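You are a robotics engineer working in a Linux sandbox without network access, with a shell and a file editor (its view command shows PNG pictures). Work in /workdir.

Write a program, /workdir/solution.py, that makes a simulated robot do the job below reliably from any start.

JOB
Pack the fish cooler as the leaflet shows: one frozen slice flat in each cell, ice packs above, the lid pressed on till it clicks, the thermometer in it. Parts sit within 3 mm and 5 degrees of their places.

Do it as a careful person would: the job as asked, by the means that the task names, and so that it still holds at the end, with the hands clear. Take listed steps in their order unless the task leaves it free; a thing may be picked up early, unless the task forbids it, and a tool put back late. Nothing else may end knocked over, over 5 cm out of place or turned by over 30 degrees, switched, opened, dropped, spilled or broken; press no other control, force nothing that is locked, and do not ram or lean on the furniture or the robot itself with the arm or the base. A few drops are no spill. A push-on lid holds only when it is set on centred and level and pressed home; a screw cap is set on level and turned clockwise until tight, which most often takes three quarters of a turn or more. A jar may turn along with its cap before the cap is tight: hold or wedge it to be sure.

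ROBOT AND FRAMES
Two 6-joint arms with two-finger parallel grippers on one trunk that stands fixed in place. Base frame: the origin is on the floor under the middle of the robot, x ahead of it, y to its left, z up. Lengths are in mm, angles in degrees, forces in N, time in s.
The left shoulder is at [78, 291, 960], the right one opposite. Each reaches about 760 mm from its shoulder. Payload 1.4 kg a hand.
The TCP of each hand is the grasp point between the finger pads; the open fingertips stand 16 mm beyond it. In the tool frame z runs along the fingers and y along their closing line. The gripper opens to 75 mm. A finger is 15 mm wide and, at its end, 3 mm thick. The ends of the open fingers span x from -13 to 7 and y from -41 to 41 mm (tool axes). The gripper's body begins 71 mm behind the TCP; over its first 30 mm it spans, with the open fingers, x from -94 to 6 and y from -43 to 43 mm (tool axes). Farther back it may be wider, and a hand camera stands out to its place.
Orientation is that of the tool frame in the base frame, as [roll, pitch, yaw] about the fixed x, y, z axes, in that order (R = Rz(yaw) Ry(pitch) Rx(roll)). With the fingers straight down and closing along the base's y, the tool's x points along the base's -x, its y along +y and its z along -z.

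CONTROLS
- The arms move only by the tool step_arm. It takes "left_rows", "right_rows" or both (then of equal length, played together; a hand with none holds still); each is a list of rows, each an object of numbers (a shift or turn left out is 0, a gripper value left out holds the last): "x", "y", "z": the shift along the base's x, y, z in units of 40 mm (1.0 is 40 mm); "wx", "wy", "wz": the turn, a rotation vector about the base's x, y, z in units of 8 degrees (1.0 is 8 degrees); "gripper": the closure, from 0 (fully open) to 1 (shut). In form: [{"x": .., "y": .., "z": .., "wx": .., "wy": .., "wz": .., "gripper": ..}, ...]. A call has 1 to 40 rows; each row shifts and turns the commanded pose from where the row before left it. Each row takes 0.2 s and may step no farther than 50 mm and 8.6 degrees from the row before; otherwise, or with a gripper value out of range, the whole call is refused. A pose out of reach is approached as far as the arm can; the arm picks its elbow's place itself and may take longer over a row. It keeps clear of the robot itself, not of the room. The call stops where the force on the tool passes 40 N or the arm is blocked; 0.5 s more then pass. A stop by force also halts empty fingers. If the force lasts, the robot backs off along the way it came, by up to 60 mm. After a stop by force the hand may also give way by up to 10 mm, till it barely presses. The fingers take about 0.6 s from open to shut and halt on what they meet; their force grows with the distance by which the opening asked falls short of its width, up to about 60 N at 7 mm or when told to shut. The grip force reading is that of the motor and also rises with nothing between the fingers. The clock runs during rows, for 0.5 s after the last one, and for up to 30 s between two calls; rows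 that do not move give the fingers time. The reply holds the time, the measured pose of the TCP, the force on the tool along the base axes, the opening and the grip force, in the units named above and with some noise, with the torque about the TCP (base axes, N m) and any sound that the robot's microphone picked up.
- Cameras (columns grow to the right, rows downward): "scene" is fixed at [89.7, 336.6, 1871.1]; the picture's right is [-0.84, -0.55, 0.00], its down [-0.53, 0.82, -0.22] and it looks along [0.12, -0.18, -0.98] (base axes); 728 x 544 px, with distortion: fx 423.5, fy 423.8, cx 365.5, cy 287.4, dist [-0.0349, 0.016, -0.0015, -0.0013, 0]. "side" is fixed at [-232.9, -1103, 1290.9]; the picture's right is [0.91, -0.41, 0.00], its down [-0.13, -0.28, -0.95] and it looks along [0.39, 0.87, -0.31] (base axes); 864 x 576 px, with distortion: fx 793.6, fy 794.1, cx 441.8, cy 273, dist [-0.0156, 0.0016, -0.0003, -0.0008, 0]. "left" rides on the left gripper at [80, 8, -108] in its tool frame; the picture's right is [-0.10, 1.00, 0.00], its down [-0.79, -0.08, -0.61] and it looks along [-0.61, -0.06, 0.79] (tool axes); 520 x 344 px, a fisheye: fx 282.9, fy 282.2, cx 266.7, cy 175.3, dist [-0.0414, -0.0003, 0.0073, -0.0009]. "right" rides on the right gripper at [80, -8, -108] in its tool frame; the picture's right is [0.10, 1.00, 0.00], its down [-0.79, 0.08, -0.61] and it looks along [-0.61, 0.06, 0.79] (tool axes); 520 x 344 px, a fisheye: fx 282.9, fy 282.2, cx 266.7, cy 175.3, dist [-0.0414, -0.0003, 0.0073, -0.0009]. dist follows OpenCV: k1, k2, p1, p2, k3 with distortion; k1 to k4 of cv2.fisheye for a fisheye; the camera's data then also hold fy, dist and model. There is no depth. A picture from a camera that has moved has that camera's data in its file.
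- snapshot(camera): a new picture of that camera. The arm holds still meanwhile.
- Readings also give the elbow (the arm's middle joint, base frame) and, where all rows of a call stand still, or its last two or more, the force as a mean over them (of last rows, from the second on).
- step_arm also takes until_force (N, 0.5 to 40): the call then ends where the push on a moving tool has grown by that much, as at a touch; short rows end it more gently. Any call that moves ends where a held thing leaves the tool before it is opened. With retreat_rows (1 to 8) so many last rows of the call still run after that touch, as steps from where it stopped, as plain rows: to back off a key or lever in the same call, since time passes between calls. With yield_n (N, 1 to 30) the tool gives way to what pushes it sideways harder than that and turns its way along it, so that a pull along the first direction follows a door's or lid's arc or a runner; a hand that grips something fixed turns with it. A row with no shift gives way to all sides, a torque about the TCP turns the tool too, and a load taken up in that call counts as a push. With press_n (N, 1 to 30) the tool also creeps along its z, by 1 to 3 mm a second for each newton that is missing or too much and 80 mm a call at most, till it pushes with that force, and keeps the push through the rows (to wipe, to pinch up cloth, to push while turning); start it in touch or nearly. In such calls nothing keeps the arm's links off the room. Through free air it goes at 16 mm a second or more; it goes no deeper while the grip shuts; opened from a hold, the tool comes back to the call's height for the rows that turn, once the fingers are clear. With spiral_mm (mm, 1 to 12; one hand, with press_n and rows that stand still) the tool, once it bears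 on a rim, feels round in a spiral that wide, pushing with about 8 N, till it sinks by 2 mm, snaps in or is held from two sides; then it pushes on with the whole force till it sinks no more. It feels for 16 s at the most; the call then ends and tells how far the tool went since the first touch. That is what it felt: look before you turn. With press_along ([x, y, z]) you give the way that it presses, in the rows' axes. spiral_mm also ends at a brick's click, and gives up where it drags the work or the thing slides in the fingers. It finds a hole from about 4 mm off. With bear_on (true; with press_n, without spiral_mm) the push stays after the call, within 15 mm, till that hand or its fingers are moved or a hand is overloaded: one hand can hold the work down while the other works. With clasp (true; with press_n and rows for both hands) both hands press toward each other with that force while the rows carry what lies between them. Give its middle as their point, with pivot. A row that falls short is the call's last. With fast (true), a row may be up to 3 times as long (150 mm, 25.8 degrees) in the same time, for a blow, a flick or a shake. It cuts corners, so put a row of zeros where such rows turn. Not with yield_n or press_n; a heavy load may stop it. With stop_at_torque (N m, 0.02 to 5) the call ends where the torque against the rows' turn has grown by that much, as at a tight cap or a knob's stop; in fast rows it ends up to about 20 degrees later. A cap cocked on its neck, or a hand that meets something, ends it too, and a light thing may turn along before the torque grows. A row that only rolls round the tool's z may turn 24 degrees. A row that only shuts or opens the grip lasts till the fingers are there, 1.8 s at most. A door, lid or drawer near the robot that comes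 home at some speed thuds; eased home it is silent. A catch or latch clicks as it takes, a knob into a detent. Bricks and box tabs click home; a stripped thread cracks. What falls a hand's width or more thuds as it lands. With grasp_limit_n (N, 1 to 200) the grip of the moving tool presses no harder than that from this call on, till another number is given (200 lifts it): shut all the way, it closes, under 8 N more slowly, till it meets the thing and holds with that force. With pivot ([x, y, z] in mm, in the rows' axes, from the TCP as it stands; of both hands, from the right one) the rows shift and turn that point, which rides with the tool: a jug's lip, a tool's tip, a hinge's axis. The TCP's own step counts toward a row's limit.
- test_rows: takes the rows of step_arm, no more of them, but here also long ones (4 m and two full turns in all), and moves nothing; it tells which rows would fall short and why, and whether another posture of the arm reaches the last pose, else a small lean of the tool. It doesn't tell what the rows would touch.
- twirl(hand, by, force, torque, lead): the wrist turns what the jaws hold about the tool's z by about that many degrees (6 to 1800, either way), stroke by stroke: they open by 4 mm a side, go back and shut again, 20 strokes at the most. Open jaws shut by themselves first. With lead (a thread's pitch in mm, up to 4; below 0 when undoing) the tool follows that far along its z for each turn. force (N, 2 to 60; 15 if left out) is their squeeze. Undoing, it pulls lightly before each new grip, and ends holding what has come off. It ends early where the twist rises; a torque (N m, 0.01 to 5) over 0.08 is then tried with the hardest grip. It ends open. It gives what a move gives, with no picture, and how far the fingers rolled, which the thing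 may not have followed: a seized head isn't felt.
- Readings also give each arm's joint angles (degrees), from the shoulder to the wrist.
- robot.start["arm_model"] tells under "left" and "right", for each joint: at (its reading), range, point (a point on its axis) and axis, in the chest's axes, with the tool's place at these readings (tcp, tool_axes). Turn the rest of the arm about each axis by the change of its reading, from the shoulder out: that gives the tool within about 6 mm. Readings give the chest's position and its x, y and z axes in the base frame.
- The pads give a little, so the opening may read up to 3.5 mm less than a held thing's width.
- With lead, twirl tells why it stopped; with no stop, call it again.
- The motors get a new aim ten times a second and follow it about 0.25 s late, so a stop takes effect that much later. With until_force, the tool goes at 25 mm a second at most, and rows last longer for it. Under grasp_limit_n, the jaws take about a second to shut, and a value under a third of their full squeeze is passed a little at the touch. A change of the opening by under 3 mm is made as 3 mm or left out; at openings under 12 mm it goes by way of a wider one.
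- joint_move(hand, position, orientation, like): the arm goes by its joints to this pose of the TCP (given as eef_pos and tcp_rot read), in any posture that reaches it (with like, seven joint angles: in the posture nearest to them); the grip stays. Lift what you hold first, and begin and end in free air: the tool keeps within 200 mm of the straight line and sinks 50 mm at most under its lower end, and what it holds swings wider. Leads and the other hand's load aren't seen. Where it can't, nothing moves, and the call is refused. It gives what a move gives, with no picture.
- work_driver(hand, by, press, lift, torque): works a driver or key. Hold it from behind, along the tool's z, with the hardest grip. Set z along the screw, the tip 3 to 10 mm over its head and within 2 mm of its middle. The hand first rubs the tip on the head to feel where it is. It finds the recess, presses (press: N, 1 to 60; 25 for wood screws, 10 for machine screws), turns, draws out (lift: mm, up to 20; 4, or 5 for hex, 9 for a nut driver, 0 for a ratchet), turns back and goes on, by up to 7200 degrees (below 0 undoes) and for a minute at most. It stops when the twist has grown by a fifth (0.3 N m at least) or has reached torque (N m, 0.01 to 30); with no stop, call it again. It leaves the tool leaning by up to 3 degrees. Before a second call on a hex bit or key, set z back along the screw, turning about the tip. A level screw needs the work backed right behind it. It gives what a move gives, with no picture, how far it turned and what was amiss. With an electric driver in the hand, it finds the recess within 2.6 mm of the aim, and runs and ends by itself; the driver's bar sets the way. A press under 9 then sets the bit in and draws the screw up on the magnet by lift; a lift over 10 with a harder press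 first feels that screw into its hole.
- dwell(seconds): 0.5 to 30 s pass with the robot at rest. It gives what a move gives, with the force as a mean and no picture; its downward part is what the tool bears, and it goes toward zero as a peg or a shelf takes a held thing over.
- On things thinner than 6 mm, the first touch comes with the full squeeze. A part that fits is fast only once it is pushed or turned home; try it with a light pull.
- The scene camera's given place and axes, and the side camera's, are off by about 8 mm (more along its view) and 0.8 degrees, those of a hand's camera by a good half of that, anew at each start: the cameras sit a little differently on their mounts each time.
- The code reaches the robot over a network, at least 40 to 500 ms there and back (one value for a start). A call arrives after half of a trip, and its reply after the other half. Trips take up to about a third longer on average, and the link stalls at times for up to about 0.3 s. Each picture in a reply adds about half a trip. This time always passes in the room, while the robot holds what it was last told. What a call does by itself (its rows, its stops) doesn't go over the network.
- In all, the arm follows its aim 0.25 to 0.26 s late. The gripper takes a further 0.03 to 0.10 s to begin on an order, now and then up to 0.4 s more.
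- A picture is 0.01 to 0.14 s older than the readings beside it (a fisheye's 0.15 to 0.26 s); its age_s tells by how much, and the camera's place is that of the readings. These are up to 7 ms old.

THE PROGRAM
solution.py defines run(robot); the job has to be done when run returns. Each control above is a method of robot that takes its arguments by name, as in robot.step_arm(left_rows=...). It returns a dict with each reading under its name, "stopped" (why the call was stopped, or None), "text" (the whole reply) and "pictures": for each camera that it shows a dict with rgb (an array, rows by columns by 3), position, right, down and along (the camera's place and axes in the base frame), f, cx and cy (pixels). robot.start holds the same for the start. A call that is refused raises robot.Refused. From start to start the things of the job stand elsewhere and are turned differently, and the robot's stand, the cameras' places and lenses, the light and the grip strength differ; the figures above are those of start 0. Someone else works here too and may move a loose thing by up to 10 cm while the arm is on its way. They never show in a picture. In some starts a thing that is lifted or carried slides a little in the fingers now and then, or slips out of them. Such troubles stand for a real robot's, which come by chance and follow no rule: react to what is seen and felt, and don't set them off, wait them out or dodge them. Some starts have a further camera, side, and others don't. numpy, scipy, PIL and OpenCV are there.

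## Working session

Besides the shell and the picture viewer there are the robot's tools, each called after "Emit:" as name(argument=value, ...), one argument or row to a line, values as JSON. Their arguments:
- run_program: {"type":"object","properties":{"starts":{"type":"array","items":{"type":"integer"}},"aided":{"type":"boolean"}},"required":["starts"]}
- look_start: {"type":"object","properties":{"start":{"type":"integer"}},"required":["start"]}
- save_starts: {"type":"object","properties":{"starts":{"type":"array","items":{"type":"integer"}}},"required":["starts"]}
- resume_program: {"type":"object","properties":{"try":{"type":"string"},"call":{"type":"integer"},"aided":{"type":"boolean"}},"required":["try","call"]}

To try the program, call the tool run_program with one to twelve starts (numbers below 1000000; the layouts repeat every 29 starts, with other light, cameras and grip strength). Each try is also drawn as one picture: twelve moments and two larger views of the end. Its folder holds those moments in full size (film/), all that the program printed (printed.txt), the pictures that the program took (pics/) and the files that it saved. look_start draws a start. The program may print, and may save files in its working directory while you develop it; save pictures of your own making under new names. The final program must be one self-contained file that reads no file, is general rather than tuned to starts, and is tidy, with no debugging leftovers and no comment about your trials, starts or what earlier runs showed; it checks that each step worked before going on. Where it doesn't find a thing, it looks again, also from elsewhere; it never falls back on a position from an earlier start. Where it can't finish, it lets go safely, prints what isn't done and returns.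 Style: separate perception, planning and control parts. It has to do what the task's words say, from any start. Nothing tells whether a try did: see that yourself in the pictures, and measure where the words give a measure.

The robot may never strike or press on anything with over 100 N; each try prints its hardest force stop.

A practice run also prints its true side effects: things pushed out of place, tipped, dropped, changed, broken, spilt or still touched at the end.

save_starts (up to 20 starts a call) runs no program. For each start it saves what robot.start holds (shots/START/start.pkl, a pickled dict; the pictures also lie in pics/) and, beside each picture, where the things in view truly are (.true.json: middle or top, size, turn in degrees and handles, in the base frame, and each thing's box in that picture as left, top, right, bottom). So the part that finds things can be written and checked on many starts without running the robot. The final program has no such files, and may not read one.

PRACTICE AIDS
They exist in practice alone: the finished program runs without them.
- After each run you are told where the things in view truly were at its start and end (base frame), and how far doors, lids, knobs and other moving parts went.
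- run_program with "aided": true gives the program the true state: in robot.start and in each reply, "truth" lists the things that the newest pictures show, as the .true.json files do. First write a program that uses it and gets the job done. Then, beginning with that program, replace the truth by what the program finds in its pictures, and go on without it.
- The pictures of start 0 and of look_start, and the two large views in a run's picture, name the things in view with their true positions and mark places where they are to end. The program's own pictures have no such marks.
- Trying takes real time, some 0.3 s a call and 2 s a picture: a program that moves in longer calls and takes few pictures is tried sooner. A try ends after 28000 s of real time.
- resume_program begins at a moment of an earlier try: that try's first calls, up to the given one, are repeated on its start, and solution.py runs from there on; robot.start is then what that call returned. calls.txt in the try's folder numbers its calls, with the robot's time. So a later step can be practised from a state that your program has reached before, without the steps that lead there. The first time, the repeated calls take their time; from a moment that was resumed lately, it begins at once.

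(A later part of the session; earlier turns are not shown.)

```bash
cd /workdir/dev; cat src/c_kin.py src/d_plan.py
```

```text
# ======================================================================================================
# Planning
# ======================================================================================================

SIDES = {"left": 1, "right": -1}
DOWN = turn("y", 180)
UPPER_ARM, FOREARM, WRIST, HAND, TCP_OFFSET = 264.0, 252.2, 73.8, 166.6, 44.0
# Azimuth, shoulder, elbow bend, wrist pitch, wrist lean and roll, a little inside their stops.
JOINT_RANGE = np.array([(-140, 140), (-80, 110), (14, 156), (-70, 98), (-80, 80), (-113, 113)])


def forward(hand, q):
    return (shift(60, 300 * SIDES[hand], 960) @ turn("z", q[0]) @ shift(20) @ turn("y", q[1]) @ shift(z=UPPER_ARM)
            @ turn("y", q[2]) @ shift(z=FOREARM) @ turn("y", q[3]) @ shift(z=WRIST)
            @ turn("x", q[4]) @ turn("z", q[5]) @ shift(TCP_OFFSET, 0, HAND))


def joints_for(hand, tool):
    """Joint angles for a tool pose; beyond the arm's reach the elbow comes out straight."""
    x, y, z = tool[:3, 3] - TCP_OFFSET * tool[:3, 0] - HAND * tool[:3, 2] - (60, 300 * SIDES[hand], 960)
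    azimuth = math.atan2(y, x)
    axes = turn("z", -math.degrees(azimuth)) @ tool
    pitch = math.atan2(axes[0, 2], axes[2, 2]) % (2 * math.pi)
    out, up = math.hypot(x, y) - 20 - WRIST * math.sin(pitch), z - WRIST * math.cos(pitch)
    bend = math.acos(max(-1, min(1, (out ** 2 + up ** 2 - UPPER_ARM ** 2 - FOREARM ** 2) / (2 * UPPER_ARM * FOREARM))))
    shoulder = math.atan2(out, up) - math.atan2(FOREARM * math.sin(bend), UPPER_ARM + FOREARM * math.cos(bend))
    return np.degrees([azimuth, shoulder, bend, pitch - shoulder - bend,
                       -math.asin(max(-1, min(1, axes[1, 2]))), math.atan2(axes[1, 0], axes[1, 1])])


def weight_torques(q):
    """Torques (N m) that the arm's own weight puts on shoulder, elbow and wrist."""
    upper, fore, wrist = np.sin(np.radians(np.cumsum(q[1:4])))
    at_wrist = wrist * (1.1 * WRIST + .7 * .3 * HAND)
    at_elbow = at_wrist + fore * FOREARM * 2.0
    return np.array([at_elbow + upper * UPPER_ARM * 3.15, at_elbow, at_wrist]) * 9.8e-3


class ArmModel:
    """Where a hand and its camera truly are, given the readings.

    Its values: six joint offsets, three joints' sag per N m, the camera's seat, and the hand's shift at a
    place in the middle of the arm's range.
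    """
    SPREAD = np.array([1.5, 2.5, 2.5, 3, 2, 3.5, .08, .08, .15, 4, 4, 4, .45, .45, .45, 14, 14, 4])

    def __init__(self, hand, stated_mount):
        self.hand = hand
        self.stated_mount = stated_mount
        self._middle = shift(420, 300 * SIDES[hand], 800) @ DOWN
        self.values = np.r_[np.zeros(6), .14, .15, .3, np.zeros(9)]
        self.offset = self._offset(self.values)
        self.setbacks = Counter()

    def mount(self, values=None):
        return self.stated_mount @ twist((self.values if values is None else values)[9:15])

    @staticmethod
    def _deflection(q, values):
        return values[:6] + np.r_[0, values[6:9] * weight_torques(q), 0, 0]

    def _deflected(self, reading, values):
        q = joints_for(self.hand, reading)
        return forward(self.hand, q + self._deflection(q, values))

    def _offset(self, values):
        return values[15:18] + self._middle[:3, 3] - self._deflected(self._middle, values)[:3, 3]

    def adopt(self, values):
        self.values, self.offset = values, self._offset(values)

    def true_pose(self, reading, values=None):
        if values is None:
            return shift(*self.offset) @ self._deflected(reading, self.values)
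        return shift(*self._offset(values)) @ self._deflected(reading, values)

    def _joints(self, tool):
        true = joints_for(self.hand, shift(*-self.offset) @ tool)
        first = true - self._deflection(true, self.values)
        return true, true - self._deflection(first, self.values)

    def reading_for(self, tool):
        return forward(self.hand, self._joints(tool)[1])

    def room(self, tool):
        """Degrees left to the nearest joint stop at this pose, and mm left to the trunk."""
        true, read = self._joints(tool)
        leeway = min((read - JOINT_RANGE[:, 0]).min(), (JOINT_RANGE[:, 1] - read).min(), true[2] - JOINT_RANGE[2, 0])
        return leeway, trunk_clearance(forward(self.hand, read)) if leeway > 0 else 0.0


# Balls (middle and radius, in the tool frame) that hold the camera, the gripper's body and the fingers.
HAND_BALLS = np.array([(80, 0, -112, 30), (-60, 0, -80, 70)] + [
    (x, side * y, z, radius) for side in (-1, 1)
    for x, y, z, radius in ((0, 40, 16, 17), (0, 50, -55, 18), (-20, 30, -40, 38), (-30, 60, -125, 34))], float)


def trunk_clearance(tool):
    """How far the hand keeps off the shoulders and off the platform that they stand on."""
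    x, y, z = apply(tool, HAND_BALLS[:, :3]).T
    platform = np.linalg.norm(np.maximum([x - 165, abs(y) - 425, z - 850], 0), axis=0)
    return float(np.min(np.minimum(platform, np.hypot(x - 60, abs(y) - 300) - 72) - HAND_BALLS[:, 3]))


def nearest_allowed(hand, tool):
    """The pose, pushed off the trunk and brought within the joints' range."""
    for _ in range(6):
        tool = shift(max(0.0, 4 - trunk_clearance(tool))) @ tool
    return forward(hand, np.clip(joints_for(hand, tool), *JOINT_RANGE.T))


class Calibration:
    """Refines an arm's model, and the places of some landmarks, picture by picture."""
    JITTER = np.array([.5, .5, .5, .15, .15, .15])

    def __init__(self, model, landmarks):
        self.model, self.landmarks = model, landmarks
        self.size = len(model.values)
        self.values = np.r_[model.values, np.zeros(3 * len(landmarks))]
        spreads = [(2.5, 2.5, 12 if part.kind is SLICE else 2) for part in landmarks]
        self.covariance = np.diag(np.r_[model.SPREAD, np.ravel(spreads)] ** 2)
        self.pictures = 0

    def landmark(self, index, values=None):
        x, y, yaw = (self.values if values is None else values)[self.size + 3 * index:][:3]
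        return self.landmarks[index].pose @ level(x, y, 0, yaw)

    def _fit(self, view, shapes, poses_for, radius, tries, shifts=()):
        mean, covariance = np.r_[self.values, np.zeros(6)], block_diag(self.covariance, np.diag(self.JITTER ** 2))
        starts = [mean] + list(np.random.default_rng(0).multivariate_normal(mean, covariance, tries - 1))
        starts += [mean + np.r_[np.zeros(15), by, np.zeros(len(mean) - 17)] for by in shifts]
        fits = [fit(view, shapes, poses_for, mean, covariance, radius, start) for start in starts]
        return max(fits, key=lambda result: result.matched.sum())

    def _likely_shifts(self, view, target):
        """Shifts of the hand that would put one of the parts that the picture shows on the target."""
        x, y = target.pose[:2, 3]
        found = detect(view, target.kind, (x - 75, x + 75, y - 75, y + 75), 3, target.pose[2, 3], 3)
        return [(x, y) - pose[:2, 3] for _, pose in found]

    def _keep(self, result):
        self.values, self.covariance = result.values[:-6], result.covariance[:-6, :-6]
        self.model.adopt(self.values[:self.size])

    def add_fingers(self, picture, opening):
        def poses_for(values):
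            return [inverse(self.model.mount(values)) @ twist(values[-6:])]
        result = self._fit(View(picture), [[finger_outline(opening)]], poses_for, 12, 4)
        if result.holds(least_matched=.5) and result.surprise < 6:
            self._keep(result)

    def add(self, picture, opening, target):
        """Takes in a picture that the hand took of one of the landmarks; tells whether it could be used."""
        self.add_fingers(picture, opening)
        reading = stated_pose(picture) @ inverse(self.model.stated_mount)

        def camera(values):
            return self.model.true_pose(reading, values) @ twist(values[-6:]) @ self.model.mount(values)

        view = View(picture, camera(np.r_[self.values, np.zeros(6)]))
        view.cover_hand(self.model.mount(), opening)
        chosen = [i for i, part in enumerate(self.landmarks)
                  if view.is_clear(view.pixels(apply(self.landmark(i), part.kind.outlines[0].top))).mean() > .3]
        shifts = self._likely_shifts(view, target) if self.pictures == 0 else ()
        for final in (False, True):
            if not chosen:
                return False

            def poses_for(values):
                seen_from = inverse(camera(values))
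                return [seen_from @ self.landmark(i, values) for i in chosen]

            shapes = [self.landmarks[i].kind.outlines for i in chosen]
            result = self._fit(view, shapes, poses_for, 14, (16, 6, 6, 3)[min(self.pictures, 3)], shifts)
            sound = [i for n, i in enumerate(chosen) if result.holds(n, .25)]
            if final or sound == chosen:
                break
            chosen = sound
        if sound != chosen or result.matched.sum() < 70 or result.surprise > 9:
            return False
        self._keep(result)
        self.pictures += 1
        return True


def calibration_tour(hand, landmarks):
    """Landmarks to look at, each with a turn of the tool, such that every joint's deviation shows."""
    shoulder = shift(60, 300 * SIDES[hand])
    base, lid, ice, slices = (sorted((part for part in landmarks if part.kind is kind),
                                     key=lambda part: apart(part.pose, shoulder)) for kind in (BASE, LID, ICE, SLICE))
    if hand == "left":
        tour = [(base, 0, 12), (base, 10, 32), (base, -60, 5), (base, 40, 0), (slices, 30, 15), (slices, 0, 30),
                (lid, -20, 15), (lid, 70, 0), (base, 95, 5), (base, 0, 5)]
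    else:
        tour = [(ice[1:], 0, 15), (ice, 0, 32), (ice, 60, 5), (slices[1:], -60, 5), (slices[2:], 0, 0),
                (slices[::-1], -30, 20), (base, -40, 25), (base, 0, 30)]
    for targets, roll, tilt in tour:
        for target in targets[:1]:
            x, y = target.pose[:2, 3] - shoulder[:2, 3]
            yield target, tool_at(*target.pose[:2, 3], 860, math.degrees(math.atan2(y, x)) + roll, tilt)


@dataclass(eq=False)
class Step:
    """A step of the leaflet: where parts of one kind belong in the base's frame, and how they are set there."""
    kind: Kind
    seats: list
    stations: tuple     # heights over the seat at which the hand looks and corrects its aim
    drop: float         # height over the seat at which the part is let go; below zero it is borne down
    push: float         # how far past the seat the soft arm is sent to press the part home
    spread: float       # how far the fingers open to let go


FLOOR, LEDGE, RIM = 12.0, 36.0, 62.0
BAYS = (-76.7, 0.0, 76.7)
STEPS = (Step(LONG, [shift(z=FLOOR)], (56, 32), -1.5, 25, 11),
         Step(CROSS, [level(x, 0, FLOOR, 90) for x in (-38.5, 38.5)], (55,), -1.5, 25, 11),
         Step(SLICE, [level(x, y, FLOOR, 90) for x in BAYS for y in (-37.6, 37.6)], (55, 7), 2.5, 0, 4.5),
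         Step(ICE, [level(x, 0, LEDGE, 90) for x in BAYS], (32, 6), 0, 0, 5),
         Step(LID, [shift(z=60)], (12,), -1.5, 12, 15),
         Step(THERMOMETER, [level(0, 0, 59.3, 37)], (24,), -1.5, 30, 7))
TRAVEL_HEIGHT = 885.0


@dataclass(eq=False)
class Grasp:
    """A way to hold a part: the tool's pose in the part's frame, and what the fingers meet there."""
    tool: np.ndarray
    tilt: float
    width: float
    opening: float
    force: float
    cost: float
    fits_cooler: bool


def tool_at(x, y, tip_height, yaw, tilt):
    """The tool pose with the fingertips at a point; tilted fingers point away from the camera's side."""
    return level(x, y, tip_height, yaw) @ turn("y", -tilt) @ DOWN @ shift(-1.5, 0, -16)


def grasp_family(tips, yaws, tilts, best_tilt, width, opening, force, cost=0.0, fits_cooler=True):
    return [Grasp(turn("z", flip) @ tool_at(*tips, yaw, tilt), tilt, width, opening, force,
                  cost + abs(tilt - best_tilt) / 8, fits_cooler) for flip in (0, 180) for yaw in yaws for tilt in tilts]


GRASPS = {
    BASE: grasp_family((0, 81, 47), (0, 180), (0, 15), 0, 12, 34, 45)
    + grasp_family((120, 0, 47), (90, -90), (0, 15), 0, 12, 34, 45),
    LONG: grasp_family((-56, 0, 9), (0,), (0, 8, 16), 0, 3, 22, 35),
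    CROSS: grasp_family((-18, 0, 27), (0,), (0, 8, 16, 24), 4, 3, 22, 35),
    SLICE: grasp_family((0, 0, 11), (0,), (-8, 0, 4, 10, 15, 20, 24, 28), 12, 50, 66, 20)
    + grasp_family((0, 0, 7), (0,), (-16, 36), 12, 50, 66, 20, 2, False)
    + grasp_family((0, 0, 7), (90,), (-24, -16, -8, 0, 12, 24), 12, 62, 75, 20, 5, False),
    ICE: grasp_family((-3, 0, 7.5), (0,), (0, 8, 15, 22, 30, 38), 16, 56, 72, 30)
    + grasp_family((-30, 0, 5), (0,), (30, 38, 46), 16, 56, 72, 50, 3, False),
    LID: grasp_family((56.3, 0, 21.5), (90, -90), (0, 8, 15, 22, 30, 36), 10, 56, 72, 45),
    THERMOMETER: [grasp for askew in (-60, -30, 0, 30, 60, 90) for grasp in
                  grasp_family((0, 0, 19), (askew - 37,), (-8, 0, 8, 16, 24), 6, 35, 52, 25, abs(askew) / 30)],
}


def suits_seat(kind, grasp, seat):
    """Whether the fingers' slanted backs and fronts keep off the cooler's rim at that seat."""
    backs_to_wall = kind is SLICE and (seat @ grasp.tool)[1, 0] * seat[1, 3] < 0
    return grasp.fits_cooler and (grasp.tilt >= 10 or not backs_to_wall)


def strain(model, tool):
    """A cost for working at this pose and above it; infinite where the arm cannot."""
    leeway, clearance = model.room(tool)
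    for rise in (35, TRAVEL_HEIGHT - tool[2, 3]) if leeway > 2 else ():
        leeway, clearance = np.minimum((leeway, clearance), np.add(model.room(shift(z=rise) @ tool), 2))
    if leeway <= 2 or clearance < -9:
        return math.inf
    return max(0.0, 14 - leeway) / 4 + max(0.0, 4 - clearance) * .8


def finger_room(part, grasp, others):
    """Whether the open fingers come down beside the part without meeting a neighbour."""
    tips = part.pose @ grasp.tool @ shift(z=16)
    sweep = Kind("fingers", (24, grasp.opening + 12, 0), [])
    return not any(overlap(sweep, levelled(tips), other.kind, other.pose) for other in others if other is not part)


@dataclass
class Move:
    """One hand takes one part to a goal: in the base's frame if it is a seat's, else on the table."""
    cost: float
    hand: str
    part: Part
    grasp: Grasp
    goal: np.ndarray
    seat: int = None


def picks_for(models, part, others):
    """Cost, hand and grasp of each way to take a part, the easiest first."""
    picks = [(grasp.cost + 2 * model.setbacks[grasp] + strain(model, part.pose @ grasp.tool), hand, grasp)
             for grasp in GRASPS[part.kind] for hand, model in models.items()]
    return sorted(((cost + (0 if finger_room(part, grasp, others) else 6), hand, grasp)
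                   for cost, hand, grasp in picks if cost < math.inf), key=lambda pick: pick[0])


def placings_for(models, kind, base, seats):
    """Cost, goal and seat of each way to set a part in the cooler, by hand and grasp."""
    placings = {}
    for index, seat in seats.items():
        for goal in (seat, seat @ turn("z", 180)):
            for grasp in GRASPS[kind]:
                for hand, model in models.items():
                    cost = strain(model, base @ goal @ grasp.tool) if suits_seat(kind, grasp, goal) else math.inf
                    if cost < math.inf:
                        placings.setdefault((hand, grasp), []).append((cost, goal, index))
    return placings


def direct_moves(models, part, others, placings, base):
    return [Move(cost + more + abs(yaw_of(inverse(part.pose) @ base @ goal)) / 90, hand, part, grasp, goal, seat)
            for cost, hand, grasp in picks_for(models, part, others)
            for more, goal, seat in placings.get((hand, grasp), ())]


def free_places(part, others, ground):
    """Level poses for a part within the ground's outline, with room for the fingers on both sides."""
    roomy = Kind("room", (part.kind.size[0] + 8, part.kind.size[1] + 40, 0), [])
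    for x in np.arange(ground[:, 0].min() + 20, ground[:, 0].max(), 16):
        for y in np.arange(ground[:, 1].min() + 20, ground[:, 1].max(), 16):
            for yaw in range(0, 180, 20):
                pose = level(x, y, TRAY, yaw)
                inside = all(cv2.pointPolygonTest(ground, (float(a), float(b)), True) > -4
                             for a, b, _ in apply(pose, part.kind.corners()[:4]))
                if inside and not any(overlap(roomy, pose, other.kind, other.pose) for other in others
                                      if other is not part):
                    yield pose


def relay_move(models, part, others, placings, ground):
    """The best move of a part to a place on its tray from which a hand can take it to a seat."""
    best, least = None, math.inf
    picks = picks_for(models, part, others)
    for pose in sorted(free_places(part, others, ground), key=lambda pose: apart(pose, part.pose)) if picks else ():
        if picks[0][0] + apart(pose, part.pose) / 200 > least:
            break
        onward = min(grasp.cost + strain(models[hand], pose @ grasp.tool) + min(way[0] for way in ways)
                     for (hand, grasp), ways in placings.items())
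        for cost, hand, grasp in picks:
            for goal in (pose, pose @ turn("z", 180)):
                total = cost + onward + apart(goal, part.pose) / 200 + abs(yaw_of(inverse(part.pose) @ goal)) / 120
                if total < least:
                    total += strain(models[hand], goal @ grasp.tool)
                    if total < least:
                        best, least = Move(total, hand, part, grasp, goal), total
    return best


def next_move(models, choice, others, base, seats, ground):
    """The best move of one of some parts to a seat, hard seats first; failing that, a relay on the way there."""
    placings = placings_for(models, choice[0].kind, base, seats) if choice else {}
    moves = [move for part in choice for move in direct_moves(models, part, others, placings, base)]
    if moves:
        served = {move.seat: {other.part for other in moves if other.seat == move.seat} for move in moves}
        return min(moves, key=lambda move: move.cost + 2 * len(served[move.seat]))
    for part in sorted(choice, key=lambda part: -part.pose[1, 3]):
        move = relay_move(models, part, others, placings, ground) if placings and part.kind in (SLICE, ICE) else None
        if move is not None:
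            return move
    return None


def base_cost(model, base):
    """How hard the hardest seat is for that arm to serve, with the cooler standing there."""
    worst = 0.0
    for step in STEPS:
        for seat in step.seats:
            ways = placings_for({model.hand: model}, step.kind, base, {0: seat})
            worst = max(worst, min((grasp.cost + way[0] for (_, grasp), goals in ways.items() for way in goals),
                                   default=math.inf))
    return worst


def cooler_move(model, base, others):
    """The shortest slide of the cooler to where the arm serves its seats with ease; None if it stands well."""
    best, least = None, base_cost(model, base.pose)
    for distance in range(20, 141, 20):
        goal = shift(-distance if base.pose[0, 3] > 420 else distance) @ base.pose
        if least <= 2.6 or any(overlap(BASE, goal, other.kind, other.pose, -3) for other in others):
            break
        grips = [(grasp.cost + strain(model, base.pose @ grasp.tool) + strain(model, goal @ grasp.tool)
                  + abs((goal @ grasp.tool)[1, 3] - goal[1, 3]) / 20, grasp) for grasp in GRASPS[BASE]]
        cost, grasp = min(grips, key=lambda grip: grip[0])
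        there = base_cost(model, goal)
        if cost < math.inf and there < least - .3:
            best, least = Move(cost, model.hand, base, grasp, goal), there
    return best
```

```bash
cd /workdir/dev; head -c 29000 src/e_ctrl.py
```

```text
# ======================================================================================================
# Control
# ======================================================================================================

SNUG = 0.7      # the share of the allowed misfit beyond which a slice or an ice pack is corrected


class Setback(Exception):
    """A step went wrong in a way that another attempt may mend."""


class Link:
    """The robot, the newest readings that it gave, and the number of clicks that it has heard."""

    def __init__(self, robot):
        self.robot, self.reply, self.clicks = robot, robot.start, 0

    def step(self, hand, rows, **options):
        """Plays rows for one hand; returns why they were cut short, if they were."""
        self.reply = self.robot.step_arm(**{hand + "_rows": rows}, **options)
        self._listen(self.reply)
        return self.reply["stopped"] or ("out of reach" if "out of reach" in self.reply["text"] else None)

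    def snapshot(self, camera):
        reply = self.robot.snapshot(camera=camera)
        self._listen(reply)
        return reply["pictures"][camera]

    def _listen(self, reply):
        self.clicks += bool(re.search(r"heard:.*(click|snap)", reply.get("text", "")))


@dataclass
class Load:
    """A held part: its pose in the tool frame, how it was taken and where from."""
    kind: Kind
    pose: np.ndarray
    grasp: Grasp
    origin: np.ndarray


@dataclass
class Sitter:
    """A part on its seat: its pose in the seat's frame, the hand and grasp that set it there, and its checks."""
    offset: np.ndarray
    hand: str
    tool: np.ndarray
    checked: bool = False
    slides: int = 0


class Arm:
    """One arm, moved by where its hand truly is. Its soft joints are followed up by the readings."""

    def __init__(self, link, hand):
        self.link, self.hand = link, hand
        self.command = self.reading()
        self.bias = np.zeros(6)
        self.picture = link.reply["pictures"][hand]
        self.model = ArmModel(hand, inverse(self.command) @ stated_pose(self.picture))
        self.load = None

    def reading(self):
        rotation = Rotation.from_euler("xyz", self.link.reply[self.hand + "_tcp_rot"], degrees=True)
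        return frame(rotation.as_matrix(), self.link.reply[self.hand + "_eef_pos"])

    def pose(self):
        return self.model.true_pose(self.reading())

    def opening(self):
        return self.link.reply[self.hand + "_grip_width"]

    def holds(self):
        return self.load is not None and self.opening() > .4 * self.load.grasp.width

    def lag(self):
        """How far the hand stays above its command: a measure of what bears it up."""
        return self.reading()[2, 3] - self.command[2, 3]

    def error(self, target):
        return gap(self.reading(), self.model.reading_for(target))

    def aim(self, goal):
        """The tool pose that puts the held part at a goal."""
        return goal @ inverse(self.load.pose)

    # ---- Moving

    def _play(self, commands, stride):
        rows = []
        for command in commands:
            step = gap(self.command, command)
            count = max(1, math.ceil(norm(step[:3]) / stride), math.ceil(norm(step[3:]) / 8))
            row = step / count / (40, 40, 40, 8, 8, 8)
            rows += [dict(zip(("x", "y", "z", "wx", "wy", "wz"), map(float, row)))] * count
            self.command = command
        rows.append({"x": 0.0})
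        for first in range(0, len(rows), 40):
            reason = self.link.step(self.hand, rows[first:first + 40])
            if reason:
                self._halt(reason)
        self._check_load()

    def _halt(self, reason):
        self.command = moved(self.reading(), self.bias)
        raise Setback(f"the {self.hand} hand was stopped ({reason})")

    def _check_load(self):
        if self.load is not None and not self.holds():
            raise Setback(f"the {self.load.kind.name} has slipped out of the fingers")

    def _way(self, targets):
        """Readings along straight lines through true poses, turning the way that suits the wrist."""
        readings, way = [self.reading()] + [self.model.reading_for(target) for target in targets], []
        for start, end in zip(readings, readings[1:]):
            first, last = joints_for(self.hand, start), joints_for(self.hand, end)
            line = end[:3, 3] - start[:3, 3]
            count = max(1, math.ceil(norm(line) / 34), math.ceil(abs(last - first)[[0, 4, 5]].max() / 7))
            way += [frame(forward(self.hand, first + share * (last - first))[:3, :3], start[:3, 3] + share * line)
                    for share in np.arange(1, count) / count] + [end]
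        return way

    def _follow(self, way, stride):
        self._play([moved(pose, self.bias) for pose in way], stride)
        behind = gap(self.reading(), self.command) - self.bias
        if norm(behind[:3]) > 30:
            self._halt("far off its course")
        self.bias += .25 * np.clip(behind, -8, 8)

    def move(self, *targets, stride=36):
        """Goes straight through true poses in free air."""
        self._follow(self._way(targets), stride)

    def travel(self, target):
        """Goes to a pose by way of the travelling height, and round the trunk."""
        here = self.pose()
        stops = [shift(z=max(0.0, TRAVEL_HEIGHT - pose[2, 3])) @ pose for pose in (here, target)]
        if apart(here, target) < 90 and norm(gap(here, target)[3:]) < 25 and here[2, 3] > TRAVEL_HEIGHT - 30:
            stops = []
        way = self._way(stops + [target])
        self._follow([nearest_allowed(self.hand, pose) for pose in way[:-1]] + way[-1:], 36)

    def rise(self, height, stride=12):
        """Goes straight up from where the hand is, giving up any push."""
        self.move(shift(z=height) @ self.pose(), stride=stride)

    def nudge(self, step, stride=10):
        self._play([moved(self.command, step)], stride)

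    def settle(self, target, within=0.7, tries=7):
        """Makes up for the joints' friction and sag until the hand is at the target."""
        for _ in range(tries):
            error = self.error(target)
            if norm(error[:2]) < within and abs(error[2]) < 2 * within and norm(error[3:]) < .6 * within:
                return
            self.nudge(.85 * error)
        if norm(self.error(target)[:3]) > 6:
            raise Setback(f"the {self.hand} hand does not get to its place")

    def lower(self, target, stride=6.0):
        """Comes down to the target in short, corrected steps; returns how far above it the hand was held up."""
        free, steer = None, np.zeros(2)
        for _ in range(30):
            error, height = self.error(target), self.reading()[2, 3]
            if error[2] > -.6:
                break
            drop = min(stride, max(.3 - error[2], 1.5))
            aside = np.clip(steer + .7 * error[:2], -7, 7) - steer
            steer += aside
            self.nudge(np.r_[aside, -drop, .7 * error[3:]])
            free = self.lag() if free is None or height - self.reading()[2, 3] > .6 * drop else free
            if self.lag() > free + 9:
                break
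        return -self.error(target)[2]

    def press(self, depth):
        """Presses down by sending the soft arm that far past what it rests on, or until a click."""
        start, clicks = self.command, self.link.clicks
        for _ in range(int(depth / 8) + 3):
            if self.lag() > depth or self.link.clicks > clicks:
                break
            self.nudge(np.r_[0, 0, -8, 0, 0, 0], 8)
        self._play([frame(start[:3, :3], np.r_[start[:2, 3], self.reading()[2, 3] - 5])], 15)

    def drag(self, target):
        """Moves sideways and about the upright to a target while the fingers bear on something."""
        for _ in range(10):
            error = self.error(target) * (1, 1, 0, 0, 0, 1)
            if norm(error[:2]) < .6 and abs(error[5]) < .6:
                break
            self.nudge(.8 * error, 4)

    def grip(self, opening, force=None):
        options = {} if force is None else {"grasp_limit_n": force}
        if force is not None or abs(opening - self.opening()) > 1.5:
            self.link.step(self.hand, [{"gripper": float(np.clip(1 - opening / 75, 0, 1))}], **options)

    def let_go(self, spread):
        self.load = None
        self.grip(self.opening() + spread)
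        self.move(shift(z=12) @ self.pose(), shift(z=55) @ self.pose(), stride=12)

    # ---- Looking

    def _view(self, pose):
        view = View(self.picture, pose)
        view.cover_hand(self.model.mount(), self.opening())
        return view

    def look(self):
        """A view from the hand. What it holds is measured in it, and then ruled out of it."""
        self.picture = self.link.snapshot(self.hand)
        tool = self.model.true_pose(stated_pose(self.picture) @ inverse(self.model.stated_mount))
        view = self._view(tool @ self.model.mount())
        if self.load is not None:
            pose = held_pose(view, self.load.kind, tool, tool @ self.load.pose)
            if pose is None:
                raise Setback(f"the {self.load.kind.name} is not seen in the fingers")
            self.load.pose = inverse(tool) @ pose
            self._cover_load(view)
        return view

    def _cover_load(self, view):
        if self.load is not None:
            view.cover(apply(inverse(self.model.mount()) @ self.load.pose, self.load.kind.corners(1)))

    def _has_room(self, pose):
        corners = np.zeros((0, 3)) if self.load is None else apply(pose @ self.load.pose, self.load.kind.corners())
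        leeway, clearance = self.model.room(pose)
        return leeway > 2 and clearance > 4 and np.all((corners[:, 0] > 200) | (corners[:, 2] > 865))

    def viewpoint(self, tool, part, lowest, also=None):
        """A pose, turned like the tool, from which the camera sees as much of a part (and of another) as it can."""
        view = self._view(np.eye(4))
        self._cover_load(view)
        points, more = (apply(p.pose, np.vstack([outline.top for outline in p.kind.outlines]))
                        for p in (part, also or part))
        best, best_merit = None, -math.inf
        for depth in range(70, 211, 20):
            for ahead in range(-60, 61, 20):
                for aside in range(-160, 161, 40):
                    pose = frame(tool[:3, :3], points.mean(0) - tool[:3, :3] @ (ahead, aside, depth))
                    view.pose = pose @ self.model.mount()
                    merit = (.7 * view.is_clear(view.pixels(points)).mean() + .3 * view.is_clear(view.pixels(more)).mean()
                             - norm(pose[:3, 3] - tool[:3, 3]) / 700)
                    if merit > best_merit and pose[2, 3] >= lowest and self._has_room(pose):
                        best, best_merit = pose, merit
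        return best

    def look_at(self, part, tool=None, lowest=TRAVEL_HEIGHT - 10, also=None):
        """Goes to where a part shows well, with the hand turned like the tool or as suits the arm, and looks."""
        x, y = part.pose[:2, 3]
        bearing = math.degrees(math.atan2(y - 300 * SIDES[self.hand], x - 60))
        tools = [] if tool is None else [tool]
        for tool in tools + [tool_at(x, y, 860, bearing, tilt) for tilt in (10, 30, -10, 45)]:
            pose = self.viewpoint(tool, part, lowest, also)
            if pose is not None:
                self.travel(pose)
                return self.look()
        raise Setback(f"the {self.hand} hand finds no place to look at the {part.kind.name} from")


class Packer:
    """Takes the leaflet's steps one by one, and keeps track of where everything is."""
    PARKS = ((190, 500, 990), (210, 170, 990))

    def __init__(self, robot):
        self.link = Link(robot)
        self.arms = {hand: Arm(self.link, hand) for hand in SIDES}
        self.models = {hand: arm.model for hand, arm in self.arms.items()}
        self.base, self.parts, self.ground = None, [], None
        self.sitting = {step.kind.name: {} for step in STEPS}
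        self.lost_at, self.clicks_before = None, 0

    # ---- Getting to know the table and the arms

    def park(self, hand, index=0):
        x, y, z = self.PARKS[index]
        target = level(x, y * SIDES[hand], z, 0) @ turn("y", -10) @ DOWN
        if apart(self.arms[hand].pose(), target) > 30:
            self.arms[hand].travel(target)

    def use(self, hand):
        """One arm, with the other out of its way."""
        self.park("left" if hand == "right" else "right")
        return self.arms[hand]

    def overhead_views(self):
        views = []
        for index in (1, 0):
            for hand in SIDES:
                self.park(hand, index)
            views.append(View(self.link.snapshot("scene")))
        return views

    def find_parts(self):
        parts = survey([View(self.link.robot.start["pictures"]["scene"])] + self.overhead_views())
        self.base = next((part for part in parts if part.kind is BASE), None)
        self.parts = [part for part in parts if part is not self.base]
        corners = [apply(part.pose, part.kind.corners()[:4])[:, :2] for part in parts if part.kind in (SLICE, ICE)]
        if self.base is None or len(corners) < 4:
            raise Setback("the cooler and its contents are not seen")
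        self.ground = cv2.convexHull(np.vstack(corners).astype(np.float32))[:, 0]

    def calibrate(self, hand):
        """Learns how the arm and its camera deviate, from pictures of the parts in many postures."""
        arm = self.use(hand)
        landmarks = [self.base] + [part for part in self.parts if part.kind in (LID, ICE, SLICE)]
        calibration = Calibration(ArmModel(hand, arm.model.stated_mount), landmarks)
        arm.model = self.models[hand] = calibration.model
        for target, tool in calibration_tour(hand, landmarks):
            pose = arm.viewpoint(tool, target, 865)
            if pose is not None:
                arm.travel(pose)
                arm.look()
                calibration.add(arm.picture, arm.opening(), target)
        if calibration.pictures < 4:
            raise Setback(f"the {hand} hand does not see the parts where the fixed camera does")
        for index, part in enumerate(landmarks):
            part.pose = calibration.landmark(index)

    def prepare(self):
        self.find_parts()
        for hand in ("right", "left"):
            self.calibrate(hand)
        for part in self.parts:
            if part.kind is THERMOMETER:
                self.sight(self.arms["left"].look_at(part), part)
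        return True

    # ---- Finding things

    def packed(self):
        return [Part(step.kind, self.base.pose @ step.seats[index] @ sitter.offset)
                for step in STEPS for index, sitter in self.sitting[step.kind.name].items()]

    def sight(self, view, part, least_seen=.3):
        """Updates a part's pose from a picture, also if it has been moved; tells whether it is there."""
        others = [other for other in self.parts + self.packed() if other is not part and other.kind is part.kind]
        pose = locate(view, part, others, least_seen)
        if pose is not None:
            part.pose = pose
        return pose is not None

    def sight_cooler(self, arm, tool=None):
        view = arm.look_at(self.base, tool)
        if not self.sight(view, self.base, .2):
            found = survey(self.overhead_views(), kinds=[self.base.kind]) if arm.load is None else []
            if found:
                self.base.pose = aligned(found[0].pose, self.base.pose)
            raise Setback("the cooler is not where it was")
        return view

    def look_for(self, kind, wanted):
        """Looks for parts until that many are known: where one was lost, from overhead, then all over the table."""
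        def known():
            return [part for part in self.parts + self.packed() if part.kind is kind]

        def look_round(place):
            arm = self.use("left" if place[1, 3] > 20 else "right")
            view = arm.look_at(Part(BASE, levelled(place, TABLE - 40)))
            for pose in scour(view, kind, place):
                if len(known()) < wanted and not any(same_spot(kind, pose, other.pose) for other in known()):
                    self.parts.append(Part(kind, pose))

        if self.lost_at is not None and len(known()) < wanted:
            look_round(self.lost_at)
        self.lost_at = None
        if len(known()) < wanted:
            self.parts += survey(self.overhead_views(), self.parts + self.packed(), [kind])
        for y in range(620, -400, -200):
            for x in (300, 500):
                if len(known()) < wanted:
                    look_round(shift(x, y))

    # ---- Picking and placing

    def take_hold(self, arm, part, grasp):
        """Closes the fingers on a part; returns its pose in the tool frame."""
        kind, expected = part.kind, part.pose
        arm.grip(grasp.opening)
        view = arm.look_at(part, part.pose @ grasp.tool, part.pose[2, 3] + kind.size[2] + 60)
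        if not self.sight(view, part):
            self.parts = [other for other in self.parts if other is not part]
            raise Setback(f"the {kind.name} is not where it was")
        change = gap(expected, part.pose)
        if norm(change[:2]) > 25 or abs(change[5]) > 25 or strain(arm.model, part.pose @ grasp.tool) == math.inf:
            raise Setback(f"the {kind.name} does not lie as expected")
        clearance = kind.size[2] - (grasp.tool @ shift(z=16))[2, 3] + 10
        arm.move(shift(z=clearance) @ part.pose @ grasp.tool)
        arm.settle(shift(z=clearance) @ part.pose @ grasp.tool, 1.5)
        if not sharpen(arm.look(), part):
            raise Setback(f"the {kind.name} is not under the hand")
        target = part.pose @ grasp.tool
        arm.settle(shift(z=clearance - 4) @ target, 1.0)
        if arm.lower(target) > 3:
            raise Setback(f"the fingers do not come down beside the {kind.name}")
        arm.settle(target, .8, 3)
        arm.grip(0, grasp.force)
        if not max(grasp.width - 4.5, 1) < arm.opening() < grasp.width + 3:
            closed = arm.opening()
            arm.grip(grasp.opening)
            raise Setback(f"the fingers closed to {closed} mm on the {kind.name}")
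        slip = gap(target, arm.pose())[:3]
        slip -= target[:3, 1] * (slip @ target[:3, 1])
        return inverse(shift(*slip) @ target) @ part.pose

    def pick(self, arm, part, grasp):
        arm.load = Load(part.kind, self.take_hold(arm, part, grasp), grasp, part.pose)
        self.parts.remove(part)
        grasped_at = arm.pose()[2, 3]
        arm.rise(45, 8)
        if arm.pose()[2, 3] < grasped_at + 28:
            raise Setback(f"the {part.kind.name} does not come free")

    def place(self, arm, step, goal):
        """Sets the held part on a seat, correcting the aim by sight on the way down."""
        def target(height):
            return arm.aim(shift(z=height) @ self.base.pose @ goal)

        self.sight_cooler(arm, target(0))
        if strain(arm.model, target(0)) == math.inf:
            raise Setback(f"the {step.kind.name}'s place is out of reach")
        self.clicks_before = self.link.clicks
        arm.travel(target(step.stations[0] + 8))
        for height in step.stations:
            if arm.lower(target(height + 2), 12) > 4:
                raise Setback(f"the {step.kind.name} is held up above its place")
            arm.settle(target(height + 2), 1.0)
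            view = arm.look()
            if step.kind is not LID and not sharpen(view, self.base):
                raise Setback("the cooler is not under the hand")
            arm.settle(target(height))
        arm.lower(target(step.drop), 4)
        if step.push:
            arm.press(step.push)
        if -arm.error(target(max(step.drop, 0)))[2] > 3.5:
            raise Setback(f"the {step.kind.name} does not go down into its place")

    def put_down(self, arm, goal):
        """Sets the held part down outside the cooler."""
        arm.travel(arm.aim(shift(z=35) @ goal))
        try:
            arm.look()
        except Setback:
            self.lost_at = goal
        arm.settle(arm.aim(shift(z=20) @ goal), 1.0)
        arm.lower(arm.aim(shift(z=-4) @ goal), 6)
        self.parts.append(Part(arm.load.kind, goal))
        arm.let_go(12)

    def slide_cooler(self):
        """Slides the cooler by its wall to where all of it is within easy reach."""
        move = cooler_move(self.models["left"], self.base, self.parts) if self.base.kind is BASE else None
        if move is not None:
            arm = self.use("left")
            held = inverse(self.take_hold(arm, self.base, move.grasp))
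            arm.move(shift(*gap(self.base.pose, move.goal)[:2]) @ self.base.pose @ held, stride=5)
            self.base.pose = levelled(arm.pose() @ inverse(held), self.base.pose[2, 3])
            arm.let_go(16)
            self.sight_cooler(arm)
        return True

    def carry(self, step):
        """Takes one part of this step to a free seat, or on its way there."""
        kind, sitting = step.kind, self.sitting[step.kind.name]
        self.look_for(kind, kind.count)
        choice = [part for part in self.parts if part.kind is kind]
        choice = [part for part in choice if part.meets(self.base)] or choice
        seats = {index: seat for index, seat in enumerate(step.seats) if index not in sitting}
        move = next_move(self.models, choice, self.parts, self.base.pose, seats, self.ground)
        if move is None:
            self.slide_cooler()
            raise Setback(f"there is no {kind.name} within reach")
        try:
            self.perform(step, move)
        except Setback:
            self.models[move.hand].setbacks[move.grasp] += 1
            raise

    def perform(self, step, move):
        arm = self.use(move.hand)
        self.pick(arm, move.part, move.grasp)
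        if move.seat is None:
            self.put_down(arm, move.goal)
            return
        for tries_left in (3, 2, 1, 0):
            try:
                self.place(arm, step, move.goal)
                break
            except Setback as setback:
                if not tries_left or not arm.holds():
                    raise
                print(f"Setback: {setback}.")
        self.sitting[step.kind.name][move.seat] = Sitter(np.eye(4), move.hand, move.goal @ move.grasp.tool)
        arm.let_go(step.spread)

    def tidy(self):
        """Frees and raises the hands after a setback."""
        for arm in self.arms.values():
            if arm.holds():
                self.put_down(arm, arm.load.origin)
            elif arm.load is not None:
                self.lost_at, arm.load = arm.pose(), None
            if arm.pose()[2, 3] < TRAVEL_HEIGHT - 80:
                arm.rise(TRAVEL_HEIGHT - 20 - arm.pose()[2, 3])

    # ---- Checking and correcting

    def examine(self, step, index):
        """Measures how a part sits on its seat, and once more from higher up if that leaves a doubt."""
        sitter, seat, offsets = self.sitting[step.kind.name][index], step.seats[index], []
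        arm = self.use(sitter.hand)
        arm.grip(75)
        for lowest in (TRAVEL_HEIGHT - 20, TRAVEL_HEIGHT + 20):
            view = arm.look_at(Part(step.kind, self.base.pose @ seat), self.base.pose @ sitter.tool, lowest, self.base)
            if not self.sight(view, self.base, .2):
                self.sight_cooler(arm)
                continue
            offset = seat_offset(view, step.kind, self.base, seat, sitter.offset)
            offsets += [] if offset is None else [offset]
            if offsets and misfit(step.kind, offsets[-1]) < SNUG:
                break
        if offsets:
            sitter.offset, sitter.checked = min(offsets, key=lambda offset: misfit(step.kind, offset)), True
        else:
            self.lost_at = self.base.pose @ seat
            del self.sitting[step.kind.name][index]

    def slide(self, step, index):
        """Corrects a flat part that lies a little off its seat, with the fingertips on its top."""
        arm, sitter = self.use("left"), self.sitting[step.kind.name][index]
        goal = self.base.pose @ step.seats[index]
        touches = [tool_at(0, 0, step.kind.size[2], yaw, tilt) for yaw in (0, 180) for tilt in (0, 10, 20, 30)]
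        touch = min(touches, key=lambda touch: strain(arm.model, goal @ touch) + 3 * touch[2, 2])
        sitter.checked, sitter.slides = False, sitter.slides + 1
        arm.grip(26)
        arm.travel(shift(z=45) @ goal @ sitter.offset @ touch)
        sharpen(arm.look(), self.base)
        goal = self.base.pose @ step.seats[index]
        start = goal @ levelled(sitter.offset, 0)
        arm.settle(shift(z=40) @ start @ touch, 1.5)
        arm.lower(shift(z=-6) @ start @ touch)
        arm.drag(shift(*.8 * unit(gap(start, goal)[:2])) @ goal @ inverse(start) @ arm.pose())
        arm.nudge(np.r_[0, 0, arm.lag() + 10, 0, 0, 0])
        arm.rise(45)

    def close(self, step):
        """Presses on the middle of the lid until it clicks; if it will not, it has to be set on anew."""
        arm, sitting = self.use("left"), self.sitting[LID.name]
        lid = Part(LID, self.base.pose @ step.seats[0])
        touches = [tool_at(0, 0, 18, yaw, tilt) for yaw in (0, 90, 180, 270) for tilt in (0, 10, 20)]
        touch = min(touches, key=lambda touch: strain(arm.model, lid.pose @ touch) + 20 * touch[2, 2])
        arm.grip(30)
        if not self.sight(arm.look_at(lid, lid.pose @ touch), lid):
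            self.lost_at = lid.pose
            sitting.clear()
            return
        if self.link.clicks == self.clicks_before:
            arm.move(shift(z=30) @ lid.pose @ touch)
            arm.settle(shift(z=25) @ lid.pose @ touch, 1.5)
            arm.lower(shift(z=-2) @ lid.pose @ touch, 9)
            arm.press(60)
            arm.rise(45)
        if self.link.clicks == self.clicks_before:
            self.parts.append(lid)
            sitting.clear()
            raise Setback("the lid does not click")
        sitting[0].checked = True
        self.base = Part(CLOSED, levelled(lid.pose, self.base.pose[2, 3]))

    def advance(self, step):
        """Does the next thing that this step needs; tells whether it is complete."""
        sitting = self.sitting[step.kind.name]
        for index in [index for index in sitting if not sitting[index].checked]:
            self.close(step) if step.kind is LID else self.examine(step, index)
        for index, sitter in list(sitting.items()):
            if step.kind in (SLICE, ICE) and SNUG < misfit(step.kind, sitter.offset) < math.inf and sitter.slides < 4:
                self.slide(step, index)
                return False
            if misfit(step.kind, sitter.offset) > 1:
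                self.parts.append(Part(step.kind, self.base.pose @ step.seats[index] @ sitting.pop(index).offset))
        if len(sitting) == len(step.seats):
            return True
        self.carry(step)
        return False

    def persist(self, attempt, tries):
        """Repeats an attempt until it reports success, mending setbacks in between."""
        for _ in range(tries):
            try:
                self.tidy()
                if attempt():
                    return True
            except Setback as setback:
                print(f"Setback: {setback}.")
        return False

    def withdraw(self):
        """Lets go of whatever is held and takes the hands clear."""
        def park_both():
            for hand in SIDES:
                self.park(hand)
            return True
        self.persist(park_both, 4)

    def pack(self, steps=STEPS):
        """Does the job as far as it can; returns the steps that are not done."""
        left = list(steps)
        if self.persist(self.prepare, 3):
            self.persist(self.slide_cooler, 3)
            while left and self.persist(lambda: self.advance(left[0]), 4 * len(left[0].seats) + 8):
                left.pop(0)
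        self.withdraw()
        return left


def run(robot):
    left = Packer(robot).pack()
    print("Not done: " + ", ".join(step.kind.name for step in left) + "." if left else "The cooler is packed.")
```

```bash
cd /workdir/dev; cat hook.py; cat ov.py; cat ed.py; cat w4.py; cat build.sh; ls /workdir/runs | tail -20
```

```text
"""Development wrapper: logs calls, fits and overlays; the program itself is main.py."""
import sys, pickle, time, traceback, os, functools, shutil
import main
from main import *
np.set_printoptions(precision=1,suppress=True,linewidth=220)
LOG=None; ST=dict(n=-1,calls=0,view=None,truth=None,img=None,t=0,tag='',depth=0); MOT=[]
class Abort(BaseException): pass
def log(*a): print(f"[{ST['calls']}/{ST['t']:.0f}s]",*a,file=LOG,flush=True)
def p4(T): return '(%.1f %.1f %.1f y%.1f l%.1f)'%(*T[:3,3],yaw_of(T),lean_of(T))
def truths(kind):
    out=[]
    for t in ST['truth'] or []:
        if kind.name in t['name']:
            out.append(level(t['centre'][0],t['centre'][1],t['centre'][2]-kind.size[2]/2,t['yaw']+(90 if kind in(SLICE,ICE) else 0)))
    return out
def flush():
    if ST['img'] is not None:
        cv2.putText(ST['img'],f"{ST['n']} {ST['tag']}",(5,22),0,.7,(0,255,0),2); cv2.imwrite(f"o/{ST['n']:03d}.jpg",ST['img'])
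def wrap(owner,name,after=None,before=None):
    f=getattr(owner,name)
    @functools.wraps(f)
    def g(*a,**k):
        if before: before(*a,**k)
        r=f(*a,**k)
        if after: after(r,*a,**k)
        return r
    setattr(owner,name,g)
def install():
    global LOG
    LOG=open('log.txt','w'); os.makedirs('o',exist_ok=True); os.makedirs('raw',exist_ok=True); shutil.copy(main.__file__,'main_copy.py')
    def snapshot(self,camera):
        flush(); r=self.robot.snapshot(camera=camera); ST['calls']+=1; ST['n']+=1; ST['truth']=r.get('truth'); p=r['pictures'][camera]
        ST['img']=cv2.resize(p['rgb'][...,::-1].copy(),None,fx=1.5,fy=1.5,interpolation=cv2.INTER_CUBIC); ST['rgb']=p['rgb']
        ST['tag']=[f.name for f in traceback.extract_stack() if f.filename.endswith(('main.py','solution.py')) and f.name not in('look','g','look_at','sight_cooler')][-1]
        arm=ST['packer'].arms.get(camera)
        pickle.dump(dict(pic=p,truth=ST['truth'],model=arm and arm.model,load=arm and arm.load and (arm.load.kind.name,arm.load.pose),base=ST['packer'].base and ST['packer'].base.pose,reply={k:v for k,v in self.reply.items() if k not in('pictures','truth','arm_model')}),open(f"raw/{ST['n']:03d}.pkl",'wb'))
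        log('PIC',ST['n'],camera,ST['tag']); return p
    Link.snapshot=snapshot
    def stepped(r,self,hand,rows,**k):
        ST['calls']+=1; q=self.reply; ST['t']=q['time_s']; arm=ST['packer'].arms[hand]
        MOT.append(dict(hand=hand,cmd=arm.command.copy(),read=arm.reading(),true=arm.pose(),F=q[hand+'_force'],M=q[hand+'_ft_torque'],n=len(rows),call=ST['calls'],w=q[hand+'_grip_width'],who=[f.name for f in traceback.extract_stack() if f.name not in('g','nudge','_play','stepped')][-1]))
        extra=[l for l in q['text'].split('\n') if not l.startswith(('left','right','time_s','chest'))]
        extra=[l for l in extra if any(w in l.lower() for w in('sound','click','thud','stop','heard','short','reach'))]
        if r or extra: log('   !!',r,extra)
    wrap(Link,'step',stepped)
    def a_nudge(r,self,*a,**k):
        if 'press' in [f.name for f in traceback.extract_stack()]: log('      p',p4(self.pose()),'lag %.1f'%self.lag(),self.link.reply[self.hand+'_force'])
    wrap(Arm,'nudge',a_nudge)
    f0=main.fit
    def fit(view,shapes,poses_for,*a,**k):
        r=f0(view,shapes,poses_for,*a,**k); ST['fit']=r
        if ST['img'] is not None and view.rgb.shape[:2]==ST['rgb'].shape[:2] and view.fisheye and np.array_equal(view.rgb[::40,::40],ST['rgb'][::40,::40]) and r.matched.sum()>.5*r.in_view.sum():
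            for sh,T in zip(shapes,poses_for(r.values)):
                for ol in sh:
                    u=view.project(apply(T,ol.seen_from(inverse(T)[:3,3])[0]))
                    for x,c in zip(u,view.is_clear(u)):
                        if c: cv2.circle(ST['img'],tuple(np.round(((x+.5)*1.5-.5)*16).astype(int)),12,(0,255,0),-1,cv2.LINE_AA,4)
        return r
    main.fit=fit
    def fs():
        r=ST['fit']; return f"m{r.matched[0]:.0f}/{r.in_view[0]:.0f}/{r.total[0]:.0f} s{r.surprise:.1f}"
    def a_refit(r,view,kind,guess,*a,**k):
        log('   refit',kind.name,fs(),'NONE' if r is None else p4(r)+' d'+str(untwist(inverse(guess)@r)))
    wrap(main,'refit',a_refit)
    wrap(main,'held_pose',lambda r,view,kind,tool,guess: log('   load',fs(),'NONE' if r is None else untwist(inverse(guess)@r)))
    def a_seat(r,view,kind,base,seat,guess):
        tb,tp=truths(BASE),truths(kind); o=''
        if tb and tp:
            S=aligned(tb[0],base.pose)@seat; t=min(tp,key=lambda t:apart(t,S)); o='truth '+str(untwist(inverse(S)@aligned(t,S))[[0,1,2,5]])
        log('  SEAT',kind.name,seat[:2,3],None if r is None else untwist(r),o)
    wrap(main,'seat_offset',a_seat)
    wrap(Calibration,'add',lambda r,self,*a: log('   cal',r,f"{ST['fit'].matched.sum():.0f}/{ST['fit'].in_view.sum():.0f} s{ST['fit'].surprise:.1f}"))
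    wrap(Packer,'calibrate',lambda r,self,h: log('CAL',h,self.models[h].values*np.r_[[1]*6,[10]*3,[1]*9]))
    wrap(Packer,'find_parts',lambda r,self: log('PARTS',' '.join(p.kind.name[:3]+str(np.r_[p.pose[:2,3],yaw_of(p.pose)].round().astype(int)) for p in [self.base]+self.parts)))
    mv=lambda m,*a,**k: log('MOVE',None if m is None else f'{m.part.kind.name} {m.hand} tilt {m.grasp.tilt} cost {m.cost:.1f} {p4(m.part.pose)} -> {p4(m.goal)} seat {m.seat}')
    wrap(main,'next_move',mv); wrap(main,'cooler_move',mv)
    def b_calls(*a,**k): ST['c0']=ST['calls']
    for nm in ('settle','lower','drag'):
        wrap(Arm,nm,lambda r,self,t,*a,nm=nm,**k: log('  ',nm,ST['calls']-ST['c0'],self.error(t),'lag %.1f'%self.lag(),self.link.reply[self.hand+'_force'] if nm!='settle' else ''),b_calls)
    wrap(Arm,'grip',lambda r,self,o,f=None: log('   grip %.0f'%o,'->',self.opening(),self.link.reply[self.hand+'_finger_force']))
    wrap(Arm,'press',lambda r,self,d: log('   PRESS',d,'clicks',self.link.clicks,p4(ST['p0']),'->',p4(self.pose())),lambda self,d: ST.update(p0=self.pose()))
    def a_ends(r,*a):
        if abs(r)>.5: log('   ends',r)
    wrap(main,'ends_offset',a_ends)
    wrap(Packer,'slide',before=lambda self,st,i: log('SLIDE',st.kind.name,i))
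    def init(self,*a):
        Exception.__init__(self,*a); log('SETBACK',*a); ST['sb']=ST.get('sb',0)+1
        if ST['sb']>ST.get('max_sb',8): raise Abort()
    Setback.__init__=init
    def save(self,*a,**k):
        link=self.link; robot,reply=link.robot,link.reply; link.robot=None
        pickle.dump(self,open(f"state_{ST['calls']}.pkl",'wb')); link.robot=robot; log('STATE',ST['calls'],a[0].kind.name if a else '')
    for nm in ('advance','slide_cooler'):
        if hasattr(Packer,nm): wrap(Packer,nm,before=save)
def load(state):
    P=pickle.load(open(state,'rb')); byname={k.name:k for k in KINDS+(CLOSED,)}
    for p in P.parts+[P.base]: p.kind=byname[p.kind.name]
    return P
def go(robot,job,state=None):
    install(); t0=time.process_time()
    if state:
        P=load(state); P.link.robot=robot; ST['calls']=int(state.split('_')[-1][:-4])
    else: P=Packer(robot)
    ST['packer']=P
    try: job(P)
    except Abort: print('ABORTED after too many setbacks')
    except Exception: log(traceback.format_exc()); print(traceback.format_exc()[-400:])
    flush(); pickle.dump(MOT,open('mot.pkl','wb')); log('END cpu %.0f'%(time.process_time()-t0))
import sys,cv2,glob
from mont import mont
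run=sorted(glob.glob('/workdir/runs/'+sys.argv[1]+'*'))[-1]; idx=eval('['+sys.argv[2]+']')
mont([cv2.imread(f'{run}/o/{i:03d}.jpg') for i in idx],int(sys.argv[3]),float(sys.argv[4]) if len(sys.argv)>4 else .8,'/workdir/v/a.png')
class Ed:
    def __init__(s,p): s.p=p; s.s=open(p).read()
    def rep(s,a,b,n=1):
        assert s.s.count(a)==n,(s.s.count(a),a); s.s=s.s.replace(a,b); return s
    def between(s,a,b,new):
        i=s.s.index(a); j=s.s.index(b,i) if b else len(s.s); s.s=s.s[:i]+new+s.s[j:]; return s
    def __enter__(s): return s
    def __exit__(s,t,*a):
        if t is None: open(s.p,'w').write(s.s)
A,B,C,D,E='src/a_head.py','src/b_perc.py','src/c_kin.py','src/d_plan.py','src/e_ctrl.py'
import sys,glob,pickle
from u1 import *
K={k.name:k for k in KINDS}
def rawview(run,i):
    d=pickle.load(open(glob.glob(f'../runs/{run}*')[0]+f'/raw/{i:03d}.pkl','rb')); m=d['model']
    tool=m.true_pose(stated_pose(d['pic'])@inverse(m.stated_mount)); v=View(d['pic'],tool@m.mount()); v.cover_hand(m.mount(),d['reply'][m.hand+'_grip_width'])
    return d,m,tool,v
if __name__=='__main__':
  run=sys.argv[1]
  for i in eval(sys.argv[2]):
    d,m,tool,v=rawview(run,i)
    if not d['load']: continue
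    k=K[d['load'][0]]; hp=held_pose(v,k,tool,tool@d["load"][1])
    if hp is None: print(i,'none'); continue
    hp=inverse(tool)@hp; v.cover(apply(inverse(m.mount())@hp,k.corners(1)))
    B=Part(BASE,d['base']); sharpen(v,B); sharpen(v,B)
    e=inverse(B.pose)@tool@hp; tb=truth_of(d['truth'],BASE); tp=truth_of(d['truth'],k)
    if not tb or not tp: print(i,'no truth'); continue
    tb=aligned(tb[0],B.pose); t=min((inverse(tb)@t for t in tp),key=lambda t:norm(t[:3,3]-e[:3,3]))
    print(i,k.name,'est',e[:3,3],'truth',t[:3,3],'err',e[:3,3]-t[:3,3],'yaw %.1f'%yaw_of(inverse(aligned(t,e))@e),'lean %.1f %.1f'%(lean_of(e),lean_of(B.pose)),'bz %.1f'%B.pose[2,3])
#!/bin/bash
cd /workdir/dev; cat src/*.py > main.py
006_start15
006_start23
006_start25
007_start0
007_start4
008_start0
009_start0
009_start19
010_start0
010_start19
010_start28
010_start5
011_start0
012_start0
013_start0
014_start0
015_start0
015_start1
015_start28
015_start5
```

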